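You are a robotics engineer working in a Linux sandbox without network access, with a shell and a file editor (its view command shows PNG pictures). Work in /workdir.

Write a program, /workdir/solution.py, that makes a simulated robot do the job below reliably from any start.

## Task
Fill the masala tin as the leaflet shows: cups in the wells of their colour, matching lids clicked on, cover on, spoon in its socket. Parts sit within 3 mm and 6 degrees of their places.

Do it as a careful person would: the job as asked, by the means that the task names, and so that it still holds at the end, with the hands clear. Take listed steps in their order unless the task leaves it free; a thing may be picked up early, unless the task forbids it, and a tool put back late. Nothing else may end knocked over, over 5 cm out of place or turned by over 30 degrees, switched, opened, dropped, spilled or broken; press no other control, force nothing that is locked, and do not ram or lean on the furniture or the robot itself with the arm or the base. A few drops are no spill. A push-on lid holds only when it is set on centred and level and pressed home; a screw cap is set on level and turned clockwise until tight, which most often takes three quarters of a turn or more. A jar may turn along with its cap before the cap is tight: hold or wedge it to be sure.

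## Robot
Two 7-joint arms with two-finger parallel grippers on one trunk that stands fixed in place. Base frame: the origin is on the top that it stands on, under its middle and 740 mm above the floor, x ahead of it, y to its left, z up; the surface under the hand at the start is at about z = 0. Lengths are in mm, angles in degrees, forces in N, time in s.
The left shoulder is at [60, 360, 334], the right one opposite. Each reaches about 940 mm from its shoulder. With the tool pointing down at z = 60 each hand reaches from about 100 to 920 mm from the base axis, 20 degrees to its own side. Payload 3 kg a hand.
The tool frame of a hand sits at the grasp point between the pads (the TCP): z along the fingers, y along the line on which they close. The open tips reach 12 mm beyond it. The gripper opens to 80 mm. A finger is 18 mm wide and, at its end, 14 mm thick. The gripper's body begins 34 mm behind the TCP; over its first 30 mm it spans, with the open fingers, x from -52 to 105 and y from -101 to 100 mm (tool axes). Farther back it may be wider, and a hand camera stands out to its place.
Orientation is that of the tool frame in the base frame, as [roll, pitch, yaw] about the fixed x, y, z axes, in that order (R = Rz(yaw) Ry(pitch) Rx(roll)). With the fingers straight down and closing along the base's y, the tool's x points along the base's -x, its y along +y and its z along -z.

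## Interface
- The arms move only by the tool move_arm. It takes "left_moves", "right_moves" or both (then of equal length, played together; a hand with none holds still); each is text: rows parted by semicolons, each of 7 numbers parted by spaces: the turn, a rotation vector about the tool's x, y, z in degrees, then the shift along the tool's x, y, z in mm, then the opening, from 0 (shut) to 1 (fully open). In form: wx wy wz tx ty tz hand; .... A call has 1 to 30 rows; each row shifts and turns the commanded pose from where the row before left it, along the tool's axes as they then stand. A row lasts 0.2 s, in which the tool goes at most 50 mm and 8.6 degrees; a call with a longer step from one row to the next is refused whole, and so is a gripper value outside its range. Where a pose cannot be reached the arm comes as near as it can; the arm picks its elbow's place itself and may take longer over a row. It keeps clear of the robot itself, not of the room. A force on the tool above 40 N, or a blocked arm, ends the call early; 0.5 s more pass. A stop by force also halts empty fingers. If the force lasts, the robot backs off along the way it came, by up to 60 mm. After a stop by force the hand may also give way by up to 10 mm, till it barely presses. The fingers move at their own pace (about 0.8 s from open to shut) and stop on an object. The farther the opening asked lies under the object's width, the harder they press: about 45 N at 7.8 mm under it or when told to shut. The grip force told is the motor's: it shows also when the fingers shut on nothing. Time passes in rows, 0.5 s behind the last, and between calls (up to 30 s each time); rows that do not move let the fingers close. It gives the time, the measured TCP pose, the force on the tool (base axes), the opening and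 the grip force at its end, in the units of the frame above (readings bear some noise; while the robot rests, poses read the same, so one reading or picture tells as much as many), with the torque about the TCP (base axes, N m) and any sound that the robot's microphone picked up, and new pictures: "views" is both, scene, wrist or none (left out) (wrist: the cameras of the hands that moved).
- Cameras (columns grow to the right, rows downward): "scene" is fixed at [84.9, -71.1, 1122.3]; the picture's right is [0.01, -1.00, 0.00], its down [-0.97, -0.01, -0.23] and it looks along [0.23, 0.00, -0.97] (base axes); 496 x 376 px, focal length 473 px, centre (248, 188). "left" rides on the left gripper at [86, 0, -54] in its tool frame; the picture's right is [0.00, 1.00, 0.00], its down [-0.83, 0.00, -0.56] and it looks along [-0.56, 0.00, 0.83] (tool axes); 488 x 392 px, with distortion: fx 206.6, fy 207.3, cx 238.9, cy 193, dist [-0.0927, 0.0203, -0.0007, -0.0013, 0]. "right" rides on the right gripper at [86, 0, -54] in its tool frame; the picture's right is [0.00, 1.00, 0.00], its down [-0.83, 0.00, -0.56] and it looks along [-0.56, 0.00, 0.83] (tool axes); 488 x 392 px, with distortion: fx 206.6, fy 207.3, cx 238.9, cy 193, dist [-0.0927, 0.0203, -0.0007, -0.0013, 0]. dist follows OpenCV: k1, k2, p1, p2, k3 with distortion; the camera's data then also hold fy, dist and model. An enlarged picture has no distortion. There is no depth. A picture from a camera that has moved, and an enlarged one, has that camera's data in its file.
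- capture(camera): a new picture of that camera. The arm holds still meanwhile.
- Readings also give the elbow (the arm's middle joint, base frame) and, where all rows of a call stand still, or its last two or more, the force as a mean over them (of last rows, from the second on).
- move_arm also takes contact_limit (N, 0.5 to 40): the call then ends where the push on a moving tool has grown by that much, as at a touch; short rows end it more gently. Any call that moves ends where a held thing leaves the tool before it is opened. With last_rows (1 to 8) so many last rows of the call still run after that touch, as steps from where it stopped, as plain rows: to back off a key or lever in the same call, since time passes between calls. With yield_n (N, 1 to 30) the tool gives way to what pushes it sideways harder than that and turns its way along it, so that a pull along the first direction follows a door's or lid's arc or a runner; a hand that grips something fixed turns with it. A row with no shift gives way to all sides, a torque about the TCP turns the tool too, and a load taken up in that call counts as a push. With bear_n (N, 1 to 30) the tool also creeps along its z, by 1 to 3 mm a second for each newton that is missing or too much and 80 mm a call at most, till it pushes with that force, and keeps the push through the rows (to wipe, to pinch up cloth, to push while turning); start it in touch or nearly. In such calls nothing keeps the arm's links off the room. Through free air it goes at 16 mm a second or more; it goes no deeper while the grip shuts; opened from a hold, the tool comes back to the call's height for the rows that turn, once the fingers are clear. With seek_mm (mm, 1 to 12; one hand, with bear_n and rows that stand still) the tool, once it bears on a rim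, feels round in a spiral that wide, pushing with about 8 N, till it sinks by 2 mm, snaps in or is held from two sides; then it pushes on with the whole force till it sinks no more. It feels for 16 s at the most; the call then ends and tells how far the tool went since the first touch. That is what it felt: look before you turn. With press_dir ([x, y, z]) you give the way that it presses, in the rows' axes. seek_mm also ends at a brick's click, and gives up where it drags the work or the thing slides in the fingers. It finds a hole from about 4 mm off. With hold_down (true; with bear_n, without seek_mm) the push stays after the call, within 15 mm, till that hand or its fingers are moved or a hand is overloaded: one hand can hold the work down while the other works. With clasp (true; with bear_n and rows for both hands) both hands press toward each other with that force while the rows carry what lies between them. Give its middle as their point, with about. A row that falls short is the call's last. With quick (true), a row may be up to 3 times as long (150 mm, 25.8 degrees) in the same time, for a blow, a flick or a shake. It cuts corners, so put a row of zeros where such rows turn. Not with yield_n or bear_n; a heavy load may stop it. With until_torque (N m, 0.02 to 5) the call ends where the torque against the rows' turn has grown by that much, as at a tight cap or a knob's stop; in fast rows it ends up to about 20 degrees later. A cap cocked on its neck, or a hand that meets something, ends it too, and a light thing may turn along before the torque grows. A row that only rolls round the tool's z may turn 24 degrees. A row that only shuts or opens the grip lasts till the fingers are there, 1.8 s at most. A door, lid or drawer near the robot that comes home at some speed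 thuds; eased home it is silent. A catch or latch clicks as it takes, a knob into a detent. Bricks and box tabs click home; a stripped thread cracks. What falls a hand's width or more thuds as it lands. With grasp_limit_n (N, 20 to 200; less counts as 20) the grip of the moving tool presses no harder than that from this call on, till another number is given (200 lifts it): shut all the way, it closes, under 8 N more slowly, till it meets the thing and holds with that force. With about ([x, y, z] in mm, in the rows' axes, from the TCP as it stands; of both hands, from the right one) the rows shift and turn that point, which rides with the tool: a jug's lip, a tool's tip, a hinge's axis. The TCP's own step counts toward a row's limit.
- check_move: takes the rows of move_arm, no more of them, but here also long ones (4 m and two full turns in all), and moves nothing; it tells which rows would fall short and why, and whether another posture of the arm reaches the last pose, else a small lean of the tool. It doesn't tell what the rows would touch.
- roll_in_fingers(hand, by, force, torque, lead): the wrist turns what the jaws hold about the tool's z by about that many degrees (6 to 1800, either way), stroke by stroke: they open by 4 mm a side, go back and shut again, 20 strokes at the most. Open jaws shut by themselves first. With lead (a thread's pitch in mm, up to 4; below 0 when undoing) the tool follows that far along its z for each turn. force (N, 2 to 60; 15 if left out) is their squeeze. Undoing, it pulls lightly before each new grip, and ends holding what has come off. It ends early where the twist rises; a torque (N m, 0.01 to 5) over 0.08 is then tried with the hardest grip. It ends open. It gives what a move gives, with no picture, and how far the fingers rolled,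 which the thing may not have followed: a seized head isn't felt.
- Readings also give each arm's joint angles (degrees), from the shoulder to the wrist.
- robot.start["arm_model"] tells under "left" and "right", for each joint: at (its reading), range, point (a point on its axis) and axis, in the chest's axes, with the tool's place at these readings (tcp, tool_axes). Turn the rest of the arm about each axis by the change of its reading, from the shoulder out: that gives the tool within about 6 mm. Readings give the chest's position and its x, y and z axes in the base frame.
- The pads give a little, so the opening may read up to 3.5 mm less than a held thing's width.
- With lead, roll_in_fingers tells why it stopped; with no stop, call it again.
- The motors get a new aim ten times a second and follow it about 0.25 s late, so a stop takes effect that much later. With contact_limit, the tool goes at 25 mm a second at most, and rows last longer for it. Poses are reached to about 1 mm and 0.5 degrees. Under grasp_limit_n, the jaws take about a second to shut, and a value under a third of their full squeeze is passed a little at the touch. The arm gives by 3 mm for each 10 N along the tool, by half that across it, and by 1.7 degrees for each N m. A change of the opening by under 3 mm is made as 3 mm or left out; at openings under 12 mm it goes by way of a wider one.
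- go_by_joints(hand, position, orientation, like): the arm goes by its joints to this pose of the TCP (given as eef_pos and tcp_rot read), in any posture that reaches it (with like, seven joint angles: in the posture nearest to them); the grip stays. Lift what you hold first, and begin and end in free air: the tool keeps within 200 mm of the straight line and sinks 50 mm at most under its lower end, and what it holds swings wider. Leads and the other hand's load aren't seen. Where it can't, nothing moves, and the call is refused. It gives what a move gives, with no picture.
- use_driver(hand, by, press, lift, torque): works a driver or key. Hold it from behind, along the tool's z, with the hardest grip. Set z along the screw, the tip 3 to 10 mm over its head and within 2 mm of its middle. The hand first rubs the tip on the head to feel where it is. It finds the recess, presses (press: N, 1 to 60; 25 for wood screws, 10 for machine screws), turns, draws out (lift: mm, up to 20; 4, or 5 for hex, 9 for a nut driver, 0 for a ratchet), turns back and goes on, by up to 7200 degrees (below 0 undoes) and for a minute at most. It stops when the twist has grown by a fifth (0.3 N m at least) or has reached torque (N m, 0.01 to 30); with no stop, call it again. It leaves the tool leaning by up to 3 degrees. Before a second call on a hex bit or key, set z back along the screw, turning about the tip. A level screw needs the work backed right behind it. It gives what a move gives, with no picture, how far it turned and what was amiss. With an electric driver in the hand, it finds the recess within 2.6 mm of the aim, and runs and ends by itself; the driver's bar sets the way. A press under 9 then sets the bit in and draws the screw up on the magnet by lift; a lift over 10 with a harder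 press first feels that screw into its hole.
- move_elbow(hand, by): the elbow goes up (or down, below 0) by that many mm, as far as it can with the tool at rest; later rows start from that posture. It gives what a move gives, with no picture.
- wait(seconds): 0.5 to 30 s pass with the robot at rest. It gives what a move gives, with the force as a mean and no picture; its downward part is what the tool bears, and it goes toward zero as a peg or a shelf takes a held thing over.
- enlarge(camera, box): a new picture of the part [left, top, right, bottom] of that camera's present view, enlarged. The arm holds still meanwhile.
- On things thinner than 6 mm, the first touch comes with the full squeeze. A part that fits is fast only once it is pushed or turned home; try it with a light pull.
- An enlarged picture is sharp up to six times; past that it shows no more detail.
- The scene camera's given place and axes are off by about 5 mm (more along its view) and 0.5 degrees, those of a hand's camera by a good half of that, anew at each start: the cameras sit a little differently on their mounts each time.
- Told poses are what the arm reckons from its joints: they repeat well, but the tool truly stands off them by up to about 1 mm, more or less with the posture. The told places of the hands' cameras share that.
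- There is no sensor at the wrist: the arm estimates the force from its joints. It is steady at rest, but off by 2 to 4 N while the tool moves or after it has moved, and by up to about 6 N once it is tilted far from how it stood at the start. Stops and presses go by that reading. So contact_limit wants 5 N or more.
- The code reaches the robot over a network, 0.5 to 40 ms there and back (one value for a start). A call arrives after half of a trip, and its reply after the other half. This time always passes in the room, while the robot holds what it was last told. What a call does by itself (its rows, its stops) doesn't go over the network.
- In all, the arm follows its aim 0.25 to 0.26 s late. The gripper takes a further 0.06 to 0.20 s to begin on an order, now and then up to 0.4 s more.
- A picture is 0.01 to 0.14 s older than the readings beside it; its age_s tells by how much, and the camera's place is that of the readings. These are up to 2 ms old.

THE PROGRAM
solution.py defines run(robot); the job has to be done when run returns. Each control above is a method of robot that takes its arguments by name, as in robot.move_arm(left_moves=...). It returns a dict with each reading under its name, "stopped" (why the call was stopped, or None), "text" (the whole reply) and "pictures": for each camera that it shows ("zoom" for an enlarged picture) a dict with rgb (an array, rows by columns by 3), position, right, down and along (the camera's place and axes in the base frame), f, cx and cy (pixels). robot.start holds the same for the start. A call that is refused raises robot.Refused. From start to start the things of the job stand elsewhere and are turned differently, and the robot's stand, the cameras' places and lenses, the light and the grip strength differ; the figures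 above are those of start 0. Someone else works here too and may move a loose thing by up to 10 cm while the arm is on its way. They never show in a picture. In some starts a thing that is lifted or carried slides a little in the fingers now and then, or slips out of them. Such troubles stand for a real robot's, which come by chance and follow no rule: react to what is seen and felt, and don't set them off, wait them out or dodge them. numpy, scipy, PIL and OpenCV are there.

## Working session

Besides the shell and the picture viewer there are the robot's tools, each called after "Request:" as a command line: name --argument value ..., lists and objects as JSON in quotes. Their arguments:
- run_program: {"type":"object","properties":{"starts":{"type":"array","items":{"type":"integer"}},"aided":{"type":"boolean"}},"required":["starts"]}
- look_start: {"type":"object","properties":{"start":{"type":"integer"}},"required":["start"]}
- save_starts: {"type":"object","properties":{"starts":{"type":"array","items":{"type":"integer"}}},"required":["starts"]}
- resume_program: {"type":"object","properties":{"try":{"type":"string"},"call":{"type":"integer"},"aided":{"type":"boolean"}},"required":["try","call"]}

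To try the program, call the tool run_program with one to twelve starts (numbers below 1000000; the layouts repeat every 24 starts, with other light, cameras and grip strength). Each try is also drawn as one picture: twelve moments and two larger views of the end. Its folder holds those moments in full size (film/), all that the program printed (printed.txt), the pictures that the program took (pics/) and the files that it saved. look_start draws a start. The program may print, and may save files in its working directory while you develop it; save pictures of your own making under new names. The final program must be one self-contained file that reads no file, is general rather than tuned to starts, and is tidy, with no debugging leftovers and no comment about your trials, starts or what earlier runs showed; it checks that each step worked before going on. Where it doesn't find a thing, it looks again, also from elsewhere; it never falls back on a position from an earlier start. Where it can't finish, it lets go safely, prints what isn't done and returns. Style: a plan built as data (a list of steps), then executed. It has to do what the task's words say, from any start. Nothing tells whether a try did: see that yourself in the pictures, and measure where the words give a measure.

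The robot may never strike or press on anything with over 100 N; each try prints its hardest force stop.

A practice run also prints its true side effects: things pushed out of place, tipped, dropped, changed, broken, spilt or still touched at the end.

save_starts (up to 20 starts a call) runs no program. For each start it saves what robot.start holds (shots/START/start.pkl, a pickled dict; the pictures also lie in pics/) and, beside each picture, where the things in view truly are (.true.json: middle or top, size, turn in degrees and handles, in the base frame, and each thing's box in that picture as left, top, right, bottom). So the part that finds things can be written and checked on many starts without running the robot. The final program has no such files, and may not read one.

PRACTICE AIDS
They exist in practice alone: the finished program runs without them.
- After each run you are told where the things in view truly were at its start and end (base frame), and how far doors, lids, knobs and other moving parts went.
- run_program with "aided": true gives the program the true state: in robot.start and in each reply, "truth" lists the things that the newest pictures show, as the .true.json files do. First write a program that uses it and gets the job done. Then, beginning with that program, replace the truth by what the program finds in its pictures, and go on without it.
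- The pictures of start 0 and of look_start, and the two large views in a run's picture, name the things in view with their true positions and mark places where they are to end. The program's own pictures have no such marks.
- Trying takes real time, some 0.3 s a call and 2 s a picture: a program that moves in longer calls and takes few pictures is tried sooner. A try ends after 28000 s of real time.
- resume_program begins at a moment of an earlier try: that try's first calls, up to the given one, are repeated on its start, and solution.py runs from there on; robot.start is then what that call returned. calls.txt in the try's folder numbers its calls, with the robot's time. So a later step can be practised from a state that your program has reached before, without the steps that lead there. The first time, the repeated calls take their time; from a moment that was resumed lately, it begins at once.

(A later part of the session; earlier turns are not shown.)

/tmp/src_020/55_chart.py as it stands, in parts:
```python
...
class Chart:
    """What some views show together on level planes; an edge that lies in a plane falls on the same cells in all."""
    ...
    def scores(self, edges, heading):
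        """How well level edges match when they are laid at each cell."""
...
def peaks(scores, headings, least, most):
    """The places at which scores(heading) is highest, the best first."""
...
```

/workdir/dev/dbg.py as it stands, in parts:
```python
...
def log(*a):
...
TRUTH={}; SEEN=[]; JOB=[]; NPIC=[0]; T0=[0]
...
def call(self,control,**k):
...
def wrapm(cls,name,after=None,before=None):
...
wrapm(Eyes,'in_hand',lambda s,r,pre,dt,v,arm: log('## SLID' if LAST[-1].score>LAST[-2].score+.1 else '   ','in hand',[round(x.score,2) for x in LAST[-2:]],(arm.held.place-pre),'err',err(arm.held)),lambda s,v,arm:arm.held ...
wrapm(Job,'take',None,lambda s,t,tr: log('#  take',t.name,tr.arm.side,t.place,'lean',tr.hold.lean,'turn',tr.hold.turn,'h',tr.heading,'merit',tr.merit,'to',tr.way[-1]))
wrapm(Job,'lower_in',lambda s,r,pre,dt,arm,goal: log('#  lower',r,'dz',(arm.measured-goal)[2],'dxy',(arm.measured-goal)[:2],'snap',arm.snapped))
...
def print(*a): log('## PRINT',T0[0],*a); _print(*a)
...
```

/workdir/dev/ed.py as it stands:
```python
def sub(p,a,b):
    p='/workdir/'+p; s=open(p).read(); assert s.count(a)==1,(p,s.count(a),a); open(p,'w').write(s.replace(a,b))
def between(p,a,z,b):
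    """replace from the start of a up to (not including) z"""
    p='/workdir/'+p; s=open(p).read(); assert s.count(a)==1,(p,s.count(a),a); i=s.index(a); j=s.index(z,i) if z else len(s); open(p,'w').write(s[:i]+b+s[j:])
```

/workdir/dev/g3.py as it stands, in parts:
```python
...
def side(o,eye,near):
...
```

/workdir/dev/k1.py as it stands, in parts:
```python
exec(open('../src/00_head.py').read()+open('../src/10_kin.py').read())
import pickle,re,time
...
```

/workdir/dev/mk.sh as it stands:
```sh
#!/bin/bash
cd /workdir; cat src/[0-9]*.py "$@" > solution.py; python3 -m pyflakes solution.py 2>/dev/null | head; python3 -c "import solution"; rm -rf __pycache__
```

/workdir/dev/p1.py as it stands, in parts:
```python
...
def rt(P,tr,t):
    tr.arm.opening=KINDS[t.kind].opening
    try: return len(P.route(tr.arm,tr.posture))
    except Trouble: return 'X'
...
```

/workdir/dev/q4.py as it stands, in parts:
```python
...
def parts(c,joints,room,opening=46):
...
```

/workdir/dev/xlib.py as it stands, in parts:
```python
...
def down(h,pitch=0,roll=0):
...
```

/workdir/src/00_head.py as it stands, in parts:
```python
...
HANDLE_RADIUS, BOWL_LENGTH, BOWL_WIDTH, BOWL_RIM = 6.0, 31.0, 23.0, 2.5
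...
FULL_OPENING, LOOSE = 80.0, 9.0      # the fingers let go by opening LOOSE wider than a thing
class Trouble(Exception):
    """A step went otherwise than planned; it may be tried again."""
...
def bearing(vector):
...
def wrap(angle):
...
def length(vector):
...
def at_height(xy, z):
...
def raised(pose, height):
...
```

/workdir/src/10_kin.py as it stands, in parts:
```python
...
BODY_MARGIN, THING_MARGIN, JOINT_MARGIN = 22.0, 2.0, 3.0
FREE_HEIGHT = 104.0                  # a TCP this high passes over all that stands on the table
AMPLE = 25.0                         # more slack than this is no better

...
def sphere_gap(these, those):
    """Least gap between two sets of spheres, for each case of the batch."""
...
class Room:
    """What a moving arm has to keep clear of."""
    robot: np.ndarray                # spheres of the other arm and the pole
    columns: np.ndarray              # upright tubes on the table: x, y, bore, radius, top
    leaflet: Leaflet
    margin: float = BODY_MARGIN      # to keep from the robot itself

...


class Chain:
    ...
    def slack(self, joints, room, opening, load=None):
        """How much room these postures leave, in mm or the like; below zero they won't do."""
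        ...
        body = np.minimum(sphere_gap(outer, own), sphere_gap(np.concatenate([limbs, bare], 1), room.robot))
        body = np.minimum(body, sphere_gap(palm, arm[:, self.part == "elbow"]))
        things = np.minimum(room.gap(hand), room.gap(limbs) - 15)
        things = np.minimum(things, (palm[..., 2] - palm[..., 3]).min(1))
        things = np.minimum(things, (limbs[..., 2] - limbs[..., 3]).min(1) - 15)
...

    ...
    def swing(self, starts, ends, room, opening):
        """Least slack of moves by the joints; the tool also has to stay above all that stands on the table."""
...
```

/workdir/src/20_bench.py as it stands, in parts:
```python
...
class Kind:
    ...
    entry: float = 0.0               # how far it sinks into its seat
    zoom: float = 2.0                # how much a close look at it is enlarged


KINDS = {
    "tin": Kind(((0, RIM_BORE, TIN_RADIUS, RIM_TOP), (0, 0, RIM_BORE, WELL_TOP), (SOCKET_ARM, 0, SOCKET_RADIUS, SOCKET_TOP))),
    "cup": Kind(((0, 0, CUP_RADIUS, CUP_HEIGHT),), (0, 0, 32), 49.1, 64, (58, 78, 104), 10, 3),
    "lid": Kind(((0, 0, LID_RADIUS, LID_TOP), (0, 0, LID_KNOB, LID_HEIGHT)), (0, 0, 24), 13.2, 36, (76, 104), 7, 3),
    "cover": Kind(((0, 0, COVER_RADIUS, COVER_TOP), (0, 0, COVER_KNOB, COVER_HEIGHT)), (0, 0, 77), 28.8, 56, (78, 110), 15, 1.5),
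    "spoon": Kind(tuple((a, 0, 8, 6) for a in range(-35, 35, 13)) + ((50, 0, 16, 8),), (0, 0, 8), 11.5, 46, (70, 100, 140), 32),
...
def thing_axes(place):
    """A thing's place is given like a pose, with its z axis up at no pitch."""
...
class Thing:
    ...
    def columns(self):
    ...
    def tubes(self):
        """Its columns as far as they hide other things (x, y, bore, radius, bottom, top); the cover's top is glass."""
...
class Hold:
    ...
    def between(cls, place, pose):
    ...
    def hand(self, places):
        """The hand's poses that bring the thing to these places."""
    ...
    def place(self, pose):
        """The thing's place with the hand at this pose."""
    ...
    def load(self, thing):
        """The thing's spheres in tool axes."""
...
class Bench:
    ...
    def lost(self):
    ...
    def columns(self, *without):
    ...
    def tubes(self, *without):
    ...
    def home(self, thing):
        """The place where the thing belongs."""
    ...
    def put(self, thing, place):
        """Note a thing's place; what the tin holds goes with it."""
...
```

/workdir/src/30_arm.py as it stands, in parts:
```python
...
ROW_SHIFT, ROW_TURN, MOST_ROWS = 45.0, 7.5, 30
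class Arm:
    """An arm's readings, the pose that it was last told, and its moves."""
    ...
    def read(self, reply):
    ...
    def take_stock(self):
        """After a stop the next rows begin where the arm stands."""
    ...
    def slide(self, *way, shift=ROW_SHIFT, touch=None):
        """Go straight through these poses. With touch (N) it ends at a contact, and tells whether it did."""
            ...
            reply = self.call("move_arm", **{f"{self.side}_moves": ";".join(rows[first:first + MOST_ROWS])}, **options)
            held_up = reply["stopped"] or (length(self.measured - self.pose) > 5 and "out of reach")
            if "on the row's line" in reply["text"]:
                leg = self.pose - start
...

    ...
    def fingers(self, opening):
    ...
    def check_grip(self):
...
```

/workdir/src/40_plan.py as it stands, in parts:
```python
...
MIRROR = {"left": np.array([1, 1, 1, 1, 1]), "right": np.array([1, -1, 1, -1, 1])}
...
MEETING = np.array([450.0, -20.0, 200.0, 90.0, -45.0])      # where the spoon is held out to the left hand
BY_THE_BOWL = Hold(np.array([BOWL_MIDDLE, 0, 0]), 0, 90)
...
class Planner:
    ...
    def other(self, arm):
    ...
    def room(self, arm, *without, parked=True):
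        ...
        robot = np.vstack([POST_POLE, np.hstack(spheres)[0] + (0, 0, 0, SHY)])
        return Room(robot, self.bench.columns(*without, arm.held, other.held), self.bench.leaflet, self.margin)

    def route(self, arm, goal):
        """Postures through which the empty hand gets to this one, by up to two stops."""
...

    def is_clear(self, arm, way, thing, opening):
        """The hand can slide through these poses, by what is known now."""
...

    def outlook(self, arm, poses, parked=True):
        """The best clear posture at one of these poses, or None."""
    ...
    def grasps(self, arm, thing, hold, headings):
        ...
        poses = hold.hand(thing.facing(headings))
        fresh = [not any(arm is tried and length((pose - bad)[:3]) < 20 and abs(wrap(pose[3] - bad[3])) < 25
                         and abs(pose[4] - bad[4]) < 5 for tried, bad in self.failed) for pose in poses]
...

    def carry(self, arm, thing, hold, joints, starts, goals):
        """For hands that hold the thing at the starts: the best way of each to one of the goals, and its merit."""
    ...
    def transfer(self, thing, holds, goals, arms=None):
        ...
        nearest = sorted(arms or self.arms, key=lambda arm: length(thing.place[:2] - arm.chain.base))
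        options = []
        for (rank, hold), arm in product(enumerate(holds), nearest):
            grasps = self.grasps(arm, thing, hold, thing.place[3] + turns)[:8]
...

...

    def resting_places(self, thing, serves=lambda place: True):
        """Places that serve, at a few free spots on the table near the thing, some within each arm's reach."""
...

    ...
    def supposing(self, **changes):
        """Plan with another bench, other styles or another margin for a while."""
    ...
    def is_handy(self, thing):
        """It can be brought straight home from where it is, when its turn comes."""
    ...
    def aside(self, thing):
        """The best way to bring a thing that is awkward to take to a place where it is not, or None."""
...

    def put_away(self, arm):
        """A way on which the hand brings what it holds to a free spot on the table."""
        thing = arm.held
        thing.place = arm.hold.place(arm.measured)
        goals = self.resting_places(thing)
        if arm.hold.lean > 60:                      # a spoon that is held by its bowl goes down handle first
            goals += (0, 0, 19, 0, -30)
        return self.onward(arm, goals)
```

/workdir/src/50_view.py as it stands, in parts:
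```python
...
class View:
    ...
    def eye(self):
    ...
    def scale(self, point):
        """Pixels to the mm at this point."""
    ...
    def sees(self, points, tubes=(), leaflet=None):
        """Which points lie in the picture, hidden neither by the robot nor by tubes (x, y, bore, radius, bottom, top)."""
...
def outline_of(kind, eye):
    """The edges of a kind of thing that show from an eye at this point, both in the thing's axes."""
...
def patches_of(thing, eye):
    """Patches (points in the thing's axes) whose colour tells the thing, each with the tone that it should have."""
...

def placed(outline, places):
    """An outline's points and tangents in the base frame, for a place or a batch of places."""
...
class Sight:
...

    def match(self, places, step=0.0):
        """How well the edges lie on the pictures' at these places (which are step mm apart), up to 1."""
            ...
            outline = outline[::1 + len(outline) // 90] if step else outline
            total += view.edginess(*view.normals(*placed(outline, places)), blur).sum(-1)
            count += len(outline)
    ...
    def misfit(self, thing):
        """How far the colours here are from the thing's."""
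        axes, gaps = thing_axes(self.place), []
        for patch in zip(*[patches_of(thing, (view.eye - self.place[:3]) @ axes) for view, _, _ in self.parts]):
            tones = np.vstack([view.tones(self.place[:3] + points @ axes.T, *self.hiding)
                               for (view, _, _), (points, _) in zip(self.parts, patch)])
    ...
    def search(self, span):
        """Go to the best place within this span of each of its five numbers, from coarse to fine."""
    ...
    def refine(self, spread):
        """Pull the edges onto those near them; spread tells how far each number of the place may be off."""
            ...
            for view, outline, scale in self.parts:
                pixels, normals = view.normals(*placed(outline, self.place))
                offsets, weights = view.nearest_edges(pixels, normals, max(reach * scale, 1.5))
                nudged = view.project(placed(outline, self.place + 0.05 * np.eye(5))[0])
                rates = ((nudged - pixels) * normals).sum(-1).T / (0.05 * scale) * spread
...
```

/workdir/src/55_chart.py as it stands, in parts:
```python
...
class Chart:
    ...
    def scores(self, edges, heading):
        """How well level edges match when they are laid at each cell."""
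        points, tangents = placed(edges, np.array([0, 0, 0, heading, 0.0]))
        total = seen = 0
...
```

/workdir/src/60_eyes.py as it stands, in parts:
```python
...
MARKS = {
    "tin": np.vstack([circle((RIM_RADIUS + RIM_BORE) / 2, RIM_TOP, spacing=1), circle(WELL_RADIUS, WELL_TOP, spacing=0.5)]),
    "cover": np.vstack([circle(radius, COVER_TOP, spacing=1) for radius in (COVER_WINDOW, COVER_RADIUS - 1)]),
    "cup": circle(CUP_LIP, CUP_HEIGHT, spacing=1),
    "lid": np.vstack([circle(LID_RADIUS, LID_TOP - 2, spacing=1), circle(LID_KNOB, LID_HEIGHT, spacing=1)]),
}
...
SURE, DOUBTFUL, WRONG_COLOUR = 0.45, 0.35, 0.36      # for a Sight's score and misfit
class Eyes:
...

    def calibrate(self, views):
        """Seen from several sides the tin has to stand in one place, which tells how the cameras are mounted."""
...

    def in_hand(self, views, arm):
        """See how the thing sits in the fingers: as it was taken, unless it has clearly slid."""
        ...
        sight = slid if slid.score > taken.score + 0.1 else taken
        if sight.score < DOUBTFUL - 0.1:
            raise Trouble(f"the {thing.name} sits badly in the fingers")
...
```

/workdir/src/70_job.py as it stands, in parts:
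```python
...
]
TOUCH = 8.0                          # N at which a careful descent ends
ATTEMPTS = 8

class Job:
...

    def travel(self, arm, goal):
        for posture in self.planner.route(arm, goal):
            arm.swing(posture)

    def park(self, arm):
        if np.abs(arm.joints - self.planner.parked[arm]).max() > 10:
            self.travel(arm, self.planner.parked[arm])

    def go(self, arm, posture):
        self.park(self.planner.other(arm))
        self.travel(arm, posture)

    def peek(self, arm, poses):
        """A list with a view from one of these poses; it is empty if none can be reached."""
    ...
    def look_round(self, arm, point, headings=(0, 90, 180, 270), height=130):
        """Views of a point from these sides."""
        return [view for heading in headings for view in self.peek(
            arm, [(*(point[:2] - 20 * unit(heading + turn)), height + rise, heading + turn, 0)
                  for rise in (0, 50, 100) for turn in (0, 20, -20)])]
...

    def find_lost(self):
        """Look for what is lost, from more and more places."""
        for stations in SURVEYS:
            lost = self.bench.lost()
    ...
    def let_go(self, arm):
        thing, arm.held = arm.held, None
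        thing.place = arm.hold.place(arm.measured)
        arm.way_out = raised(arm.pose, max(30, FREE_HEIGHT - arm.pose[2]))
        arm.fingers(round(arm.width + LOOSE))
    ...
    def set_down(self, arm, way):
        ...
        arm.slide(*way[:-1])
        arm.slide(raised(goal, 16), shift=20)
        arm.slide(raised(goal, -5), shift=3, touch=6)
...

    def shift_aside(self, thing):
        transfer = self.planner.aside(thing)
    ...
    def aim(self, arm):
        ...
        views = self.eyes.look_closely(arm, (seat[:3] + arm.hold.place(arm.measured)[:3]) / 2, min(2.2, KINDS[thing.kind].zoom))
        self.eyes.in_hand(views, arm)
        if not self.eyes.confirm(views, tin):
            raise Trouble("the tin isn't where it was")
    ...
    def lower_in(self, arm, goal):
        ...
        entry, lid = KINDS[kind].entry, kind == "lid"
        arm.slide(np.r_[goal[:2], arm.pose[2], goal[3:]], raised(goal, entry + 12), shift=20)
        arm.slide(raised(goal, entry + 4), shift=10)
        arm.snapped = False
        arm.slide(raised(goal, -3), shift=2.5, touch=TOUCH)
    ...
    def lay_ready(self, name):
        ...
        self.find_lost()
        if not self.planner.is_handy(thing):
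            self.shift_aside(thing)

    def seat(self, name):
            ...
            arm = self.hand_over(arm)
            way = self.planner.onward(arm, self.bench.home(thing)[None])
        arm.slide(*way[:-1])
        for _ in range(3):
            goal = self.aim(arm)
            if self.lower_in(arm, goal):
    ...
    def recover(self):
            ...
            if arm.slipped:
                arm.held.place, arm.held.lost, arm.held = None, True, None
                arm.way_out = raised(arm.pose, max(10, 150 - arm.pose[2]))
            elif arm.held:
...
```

```bash
cp -r /workdir/src /tmp/src_025; cat > /tmp/e.py <<'E'
from ed import *
# ---- kinematics: the other arm's shoulder
sub('src/10_kin.py','''    columns: np.ndarray              # upright tubes on the table: x, y, bore, radius, top
''','''    shoulder: np.ndarray             # the other arm's shoulder
    columns: np.ndarray              # upright tubes on the table: x, y, bore, radius, top
''')
sub('src/10_kin.py','''AMPLE = 25.0 ''','''SHOULDER_ROOM = 208.0                # the robot keeps a wrist this far from the other arm's shoulder
AMPLE = 25.0 ''')
sub('src/10_kin.py','''        body = np.minimum(body, sphere_gap(palm, arm[:, self.part == "elbow"]))
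''','''        body = np.minimum(body, sphere_gap(palm, arm[:, self.part == "elbow"]))
        body = np.minimum(body, length(arm[:, self.link == 5][:, 0, :3] - room.shoulder) - SHOULDER_ROOM)
''')
sub('src/40_plan.py','Room(robot, self.bench.columns(','Room(robot, other.chain.points[1], self.bench.columns(')
# ---- kinds
sub('src/20_bench.py','(0, 0, 32), 49.1, 64, (58, 78, 104), 10, 3)','(0, 0, 32), 49.1, 59, (66, 104), 10, 3)')
sub('src/20_bench.py','28.8, 56, (78, 110), 15, 1.5)','28.8, 56, (86, 110), 15, 1.5)')
# ---- arm
sub('src/30_arm.py','''            held_up = reply["stopped"] or (length(self.measured - self.pose) > 5 and "out of reach")
''','''            short = "out of reach" in reply["text"] and length(self.measured - self.pose) > 4
            held_up = reply["stopped"] or (short and "out of reach")
''')
# ---- planner
between('src/40_plan.py','    def route(self, arm, goal):','    def is_clear','''    def route(self, arm, goal, margin):
        """Postures through which the empty hand gets to this one, by up to two stops, or None."""
        chain, stops = arm.chain, self.stops[arm]
        room = replace(self.room(arm, parked=False), margin=margin)
        needed = min(0, chain.slack(np.array([arm.joints, goal]), room, arm.opening).min() - 2)
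        if chain.swing(arm.joints, goal, room, arm.opening)[0] > needed:
            return [goal]
        firsts = np.flatnonzero(chain.swing(arm.joints, stops, room, arm.opening) > needed)
        lasts = np.flatnonzero(chain.swing(goal, stops, room, arm.opening) > needed)
        pairs = sorted(product(firsts, lasts), key=lambda pair: np.abs(
            np.diff([arm.joints, *stops[list(pair)], goal], axis=0)).max(1).sum() + 60 * (pair[0] != pair[1]))
        for first, last in pairs[:40]:
            if first == last or chain.swing(stops[first], stops[last], room, arm.opening)[0] > 0:
                return [stops[i] for i in dict.fromkeys((first, last))] + [goal]
        return None

''')
sub('src/40_plan.py','abs(wrap(pose[3] - bad[3])) < 25','abs(wrap(pose[3] - bad[3])) < 50')
between('src/40_plan.py','''        options = []
        for taker in self.arms:''','    def resting_places','''        options = [(-np.inf, None)]
        for taker in self.arms:
            meeting = MEETING * MIRROR[taker.side]
            transfer = self.transfer(thing, holds, meeting[None], [self.other(taker)])
            if transfer:
                pose = BY_THE_BOWL.hand(meeting)
                merit = self.carry(taker, thing, BY_THE_BOWL, self.outlook(taker, pose[None])[None], pose[None], home[None])[1][0]
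                options.append((min(transfer.merit, 30 + merit), transfer))
        return max(options, key=lambda option: option[0])[1]

    def onward(self, arm, goals):
        """A way on which the hand brings what it holds to one of these places, or None."""
        for margin in (BODY_MARGIN, BODY_MARGIN - 12) if len(goals) else ():
            with self.supposing(margin=margin):
                ways, merits = self.carry(arm, arm.held, arm.hold, arm.joints[None], arm.pose[None], goals)
            if np.isfinite(merits[0]):
                return ways[0]
        return None

''')
between('src/40_plan.py','    def put_away(self, arm):','','''    def put_away(self, arm):
        """A way on which the hand brings what it holds to a free spot on the table; failing that, straight down."""
        thing = arm.held
        thing.place = arm.hold.place(arm.measured)
        goals = self.resting_places(thing)
        if arm.hold.lean > 60:                      # a spoon that is held by its bowl goes down handle first
            goals += (0, 0, 15, 0, -30)
        way = self.onward(arm, goals)
        return np.array([arm.pose, raised(arm.pose, -thing.place[2])]) if way is None else way


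''')
# ---- sights
between('src/50_view.py','def placed(outline, places):','    def match(self','''def placed(outline, axes, origin):
    """An outline's points and tangents in the base frame, for one frame of a thing or a batch of them."""
    axes = np.swapaxes(axes, -1, -2)
    return outline[:, :3] @ axes + origin[..., None, :], outline[:, 3:] @ axes


class Sight:
    """The edges of a thing at about this place that some views should show, and their fit to the pictures."""

    def __init__(self, views, kind, place, tubes=(), leaflet=None):
        self.kind, self.place, self.parts, self.share = kind, np.array(place, float), [], 0.0
        self.hiding = tubes, leaflet
        axes, origin = self.frame(self.place)
        for view in views:
            outline = outline_of(kind, (view.eye - origin) @ axes)
            points = placed(outline, axes, origin)[0]
            shown = view.sees(points, tubes, leaflet)
            self.share = max(self.share, shown.mean())
            if shown.sum() > 8:
                self.parts.append((view, outline[shown], view.scale(points[shown].mean(0))))
        self.lever = np.r_[1, 1, 1, 2 * [np.radians(np.sqrt(outline[:, :3].var(0).sum()))]]

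    def frame(self, places):
        """The thing's axes and origin at these places."""
        return thing_axes(places), places[..., :3]

''')
s=open('/workdir/src/50_view.py').read()
s=s.replace('placed(outline, places))','placed(outline, *self.frame(places)))').replace('placed(outline, self.place))','placed(outline, *self.frame(self.place)))').replace('placed(outline, self.place + 0.05 * np.eye(5))','placed(outline, *self.frame(self.place + 0.05 * np.eye(5)))')
s=s.replace('''        axes, gaps = thing_axes(self.place), []
        for patch in zip(*[patches_of(thing, (view.eye - self.place[:3]) @ axes) for view, _, _ in self.parts]):
            tones = np.vstack([view.tones(self.place[:3] + points @ axes.T, *self.hiding)''','''        (axes, origin), gaps = self.frame(self.place), []
        for patch in zip(*[patches_of(thing, (view.eye - origin) @ axes) for view, _, _ in self.parts]):
            tones = np.vstack([view.tones(origin + points @ axes.T, *self.hiding)''')
s=s.rstrip('\n')+'''


class Slant(Sight):
    """A Sight of a round thing that may lean any way: its numbers are the middle of its top and two angles of lean."""

    def frame(self, places):
        leans = at_height(places[..., 3:], 0)
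        axes = Rotation.from_rotvec(leans.reshape(-1, 3), degrees=True).as_matrix().reshape(*leans.shape, 3)
        return axes, places[..., :3] - KINDS[self.kind].top * axes[..., 2]

    @property
    def resting(self):
        """The thing's place in the usual terms."""
        (axes, origin), lean = self.frame(self.place), length(self.place[3:])
        if lean < 6 and origin[2] < 3:
            return np.r_[self.place[:2], 0, 0, 0]
        return np.r_[origin, bearing(axes[:2, 2]), lean]


'''
open('/workdir/src/50_view.py','w').write(s)
sub('src/20_bench.py','''close look at it is enlarged
''','''close look at it is enlarged

    @property
    def top(self):
        return self.columns[0][3]
''')
sub('src/55_chart.py','placed(edges, np.array([0, 0, 0, heading, 0.0]))','placed(edges, thing_axes(np.array([0, 0, 0, heading, 0.0])), np.zeros(3))')
sub('src/60_eyes.py','''    def calibrate(self, views):''','''    def find_fallen(self, views, thing):
        """Look for a round thing that may lie askew or on others; tells whether it was found."""
        hiding, top = (self.bench.tubes(thing), self.bench.leaflet), KINDS[thing.kind].top
        chart, slants = Chart(views, *hiding), []
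        guesses = [Slant(views, thing.kind, raised(place, z + top), *hiding) for z in range(0, 64, 9) for place in
                   peaks(lambda heading: chart.scores(MARKS[thing.kind] + (0, 0, z, 0, 0, 0), heading), (0,), 0.12, 12)]
        guesses.sort(key=lambda guess: guess.misfit(thing) - guess.match(guess.place, 5))
        tried = []
        for guess in guesses:
            if len(tried) < 7 and all(length(guess.place - other) > 14 for other in tried):
                tried.append(guess.place)
                slant = Slant(views, thing.kind, guess.search((8, 8, 8, 25, 25)).place, *hiding).refine((4, 4, 4, 10, 10))
                slants.append(slant)
        slants = [slant for slant in slants if slant.share > 0.5 and slant.score > SURE and slant.misfit(thing) < WRONG_COLOUR]
        if slants:
            self.bench.put(thing, max(slants, key=lambda slant: slant.score - slant.misfit(thing) / 2).resting)
        return bool(slants)

    def calibrate(self, views):''')
between('src/60_eyes.py','    def in_hand(self, views, arm):','        if sight.score < DOUBTFUL - 0.1','''    def in_hand(self, views, arm, may_slide=True):
        """See how the thing sits in the fingers: as it was taken, unless it has clearly slid down."""
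        thing = arm.held
        sight = Sight(views, thing.kind, thing.place).search((3, 3, 0, 0, 0)).refine((2.5, 2.5, 0.7, 0, 0.7))
        if may_slide:
            slid = Sight(views, thing.kind, raised(thing.place, -9)).search((8, 8, 13, 0, 14))
            slid = Sight(views, thing.kind, slid.place).refine((3, 3, 3, 0, 4))
            sight = slid if slid.score > sight.score + 0.1 else sight
''')
# ---- job
between('src/70_job.py','    def travel(self, arm, goal):','    def park','''    def travel(self, arm, goal):
        """Go to this posture: if need be after rising, and at a pinch leaving it to the robot to keep clear of itself."""
        for margin, rise in product((BODY_MARGIN, -BODY_MARGIN), (0, 50)):
            if rise and self.planner.is_clear(arm, [raised(arm.pose, rise)], None, arm.opening):
                arm.slide(raised(arm.pose, rise))
            route = self.planner.route(arm, goal, margin)
            if route:
                for posture in route:
                    arm.swing(posture)
                return
        raise Trouble(f"no clear way for the {arm.side} arm")

''')
between('src/70_job.py','    def find_lost(self):','        for stations in SURVEYS:','''    def look_near(self, thing):
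        """Look for a round thing about where it was last known to be, and once more if it shows off to the side."""
        for height in (170, 140):
            spot, views = thing.place, []
            for arm in sorted(self.arms, key=lambda arm: abs(length(spot[:2] - arm.chain.base) - 450)):
                if len(views) < 3:
                    views += self.look_round(arm, spot, height=height)
            thing.lost = len(views) < 2 or not self.eyes.find_fallen(views, thing)
            if thing.lost or not thing.place[2] or length((thing.place - spot)[:2]) < 30:
                return

    def find_lost(self):
        """Look for what is lost, from more and more places."""
        for thing in self.bench.lost():
            if thing.place is not None and thing.kind in ("cup", "lid", "cover"):
                self.look_near(thing)
''')
sub('src/70_job.py','''        """Views of a point from these sides."""
''','''        """Views of a point from these sides."""
        arm.fingers(FULL_OPENING)
''')
between('src/70_job.py','        arm.slide(raised(goal, 16), shift=20)','    def shift_aside','''        for _ in range(2):
            if arm.measured[2] > goal[2] + 25:
                arm.slide(raised(goal, 12), shift=5, touch=6)
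        if arm.measured[2] < goal[2] + 14 and arm.force[2] < 4:
            arm.slide(raised(goal, -5), shift=3, touch=6)
        self.let_go(arm)
        thing.lost = thing.place[2] > 25
        thing.place[[2, 4]] = HANDLE_RADIUS * (thing.kind == "spoon"), 0

''')
sub('src/70_job.py','self.eyes.in_hand(views, arm)\n','self.eyes.in_hand(views, arm, may_slide=thing.kind != "spoon")\n')
between('src/70_job.py','        arm.slide(np.r_[goal[:2], arm.pose[2], goal[3:]], raised(goal, entry + 12), shift=20)','        arm.snapped = False','''        arm.slide(np.r_[goal[:2], arm.pose[2], goal[3:]], shift=20)
        if arm.slide(raised(goal, entry + 4), shift=5, touch=TOUCH) and arm.measured[2] > goal[2] + entry + 6:
            return False
''')
sub('src/70_job.py','''        if not self.planner.is_handy(thing):
            self.shift_aside(thing)
''','''        transfer = None if self.planner.is_handy(thing) else self.planner.aside(thing)
        if transfer:
            self.set_down(transfer.arm, self.take(thing, transfer))
''')
sub('src/70_job.py','''            way = self.planner.onward(arm, self.bench.home(thing)[None])
''','''            way = self.planner.onward(arm, self.bench.home(thing)[None])
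            if way is None:
                raise Trouble("no way on with the spoon")
''')
sub('src/70_job.py','''                arm.held.place, arm.held.lost, arm.held = None, True, None
''','''                thing, arm.held = arm.held, None
                thing.place, thing.lost = np.r_[arm.measured[:2], 0, 0, 0], True
''')
sub('src/70_job.py','ATTEMPTS = 8','ATTEMPTS = 10')
E
/workdir/dev/py /tmp/e.py; cd /workdir; grep -n 'placed(' src/*.py dev/dbg.py | cut -c1-150; grep -n 'cover"\].lost' src/*.py
```

```text
src/50_view.py:190:def placed(outline, axes, origin):
src/50_view.py:205:            points = placed(outline, axes, origin)[0]
src/50_view.py:222:            total += view.edginess(*view.normals(*placed(outline, *self.frame(places))), blur).sum(-1)
src/50_view.py:262:                pixels, normals = view.normals(*placed(outline, *self.frame(self.place)))
src/50_view.py:264:                nudged = view.project(placed(outline, *self.frame(self.place + 0.05 * np.eye(5)))[0])
src/55_chart.py:77:        points, tangents = placed(edges, thing_axes(np.array([0, 0, 0, heading, 0.0])), np.zeros(3))
src/70_job.py:240:        self.bench.things["cover"].lost = True
```

```bash
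cat > /tmp/e.py <<'E'
from ed import *
between('src/70_job.py','''        for _ in range(2):
            if arm.measured[2] > goal[2] + 25:''','        self.let_go(arm)\n        thing.lost','''        if not arm.slide(raised(goal, 12), shift=5, touch=TOUCH):
            arm.slide(raised(goal, -5), shift=3, touch=6)
''')
sub('dev/dbg.py',"wrapm(Job,'take'","""wrapm(Eyes,'find_fallen',lambda s,r,pre,dt,v,t: log('## fallen',t.name,r,len(v),f'{dt:.0f}s',t.place,'true',TRUTH.get(t.name) and (TRUTH[t.name]['centre'],TRUTH[t.name]['foot_top_z'],TRUTH[t.name]['tilt'],t.name in SEEN)))
wrapm(Job,'take'""")
E
/workdir/dev/py /tmp/e.py; cd /workdir; cat > dev/drop.py <<'E'

# ==== practice only: let things fall on purpose
DONE=set(); RNG=[]; ATTEMPTS=4; P_DROP={'cup':.6,'lid':.6,'cover':.7,'spoon':0}
_slide=Arm.slide
def slide(self,*way,**k):
    t=self.held
    if t is not None and len(way)==2 and not k and t.name not in DONE and length(way[-1][:2]-JOB[0].bench.tin.place[:2])<140:
        if not RNG: RNG.append(np.random.default_rng(int(abs(self.robot.start['left_eef_pos'][0]*1000+self.robot.start['pictures']['scene']['position'][0]*977))))
        rng=RNG[0]; DONE.add(t.name)
        if rng.random()<P_DROP[t.kind]:
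            rows,poses=self.rows(way,ROW_SHIFT,ROW_TURN)
            d=length(poses[:,:2]-poses[-1,:2]); i=int(np.abs(d-rng.uniform(15,200)).argmin())
            rows=rows[:i+1]+[' '.join(r.split()[:6]+[f'{(self.width+14)/80:.3f}']) for r in (rows[i+1:]+['0 0 0 0 0 0 0']*2)[:2]]
            for f in range(0,len(rows),30): self.call('move_arm',**{f'{self.side}_moves':';'.join(rows[f:f+30])})
            self.take_stock(); self.opening=1; self.fingers(0); log('## DROP',t.name,poses[i],'d',d[i]); self.check_grip()
    return _slide(self,*way,**k)
Arm.slide=slide
E
dev/mk.sh dev/dbg.py dev/drop.py; python3 -c "
import pickle; s=pickle.load(open('shots/0/start.pkl','rb')); print(s['pictures']['scene']['position'], s['left_eef_pos'])"
cd dev; sed -i 's/try: return len(P.route(tr.arm,tr.posture))/try: return len(P.route(tr.arm,tr.posture,BODY_MARGIN) or []) or "X"/' p1.py
(timeout 560 python3 p1.py 0 1 2 3 4 5 6 7 8 9 10 11 > /tmp/a.txt 2>&1 &  timeout 560 python3 p1.py 12 13 14 15 16 17 18 19 20 21 22 23 > /tmp/b.txt 2>&1; wait); cat /tmp/a.txt /tmp/b.txt | grep -o -e '^[0-9]* [0-9]*s' -e '<[^>]*NONE>' -e '<[^>]* m1\?[0-9]/.>' -e '[^ ]*/X' -e 'Error.*' | tr '\n' ' '
```

```text
[  84.9  -71.1 1122.3] [511.2, 136.6, 310.6]
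0 16s <lid[ 102. -239.]:55r m7/1> 1 33s <lid[ 237. -292.]:15l m17/1> 2 14s 3 20s 4 12s 5 39s 6 16s 7 23s 8 21s 9 30s 10 10s <lid[ 122. -248.]:55r m14/1> 11 12s 12 16s 13 12s 14 29s 15 18s 16 19s <lid[ 118. -244.]:55r m18/1> 17 20s 18 15s 19 22s 20 10s <cup[ 43. 234.]:55l m5/1> 21 19s 22 21s m28/X 23 16s <lid[ 179. -324.]:55r m5/1> 
```

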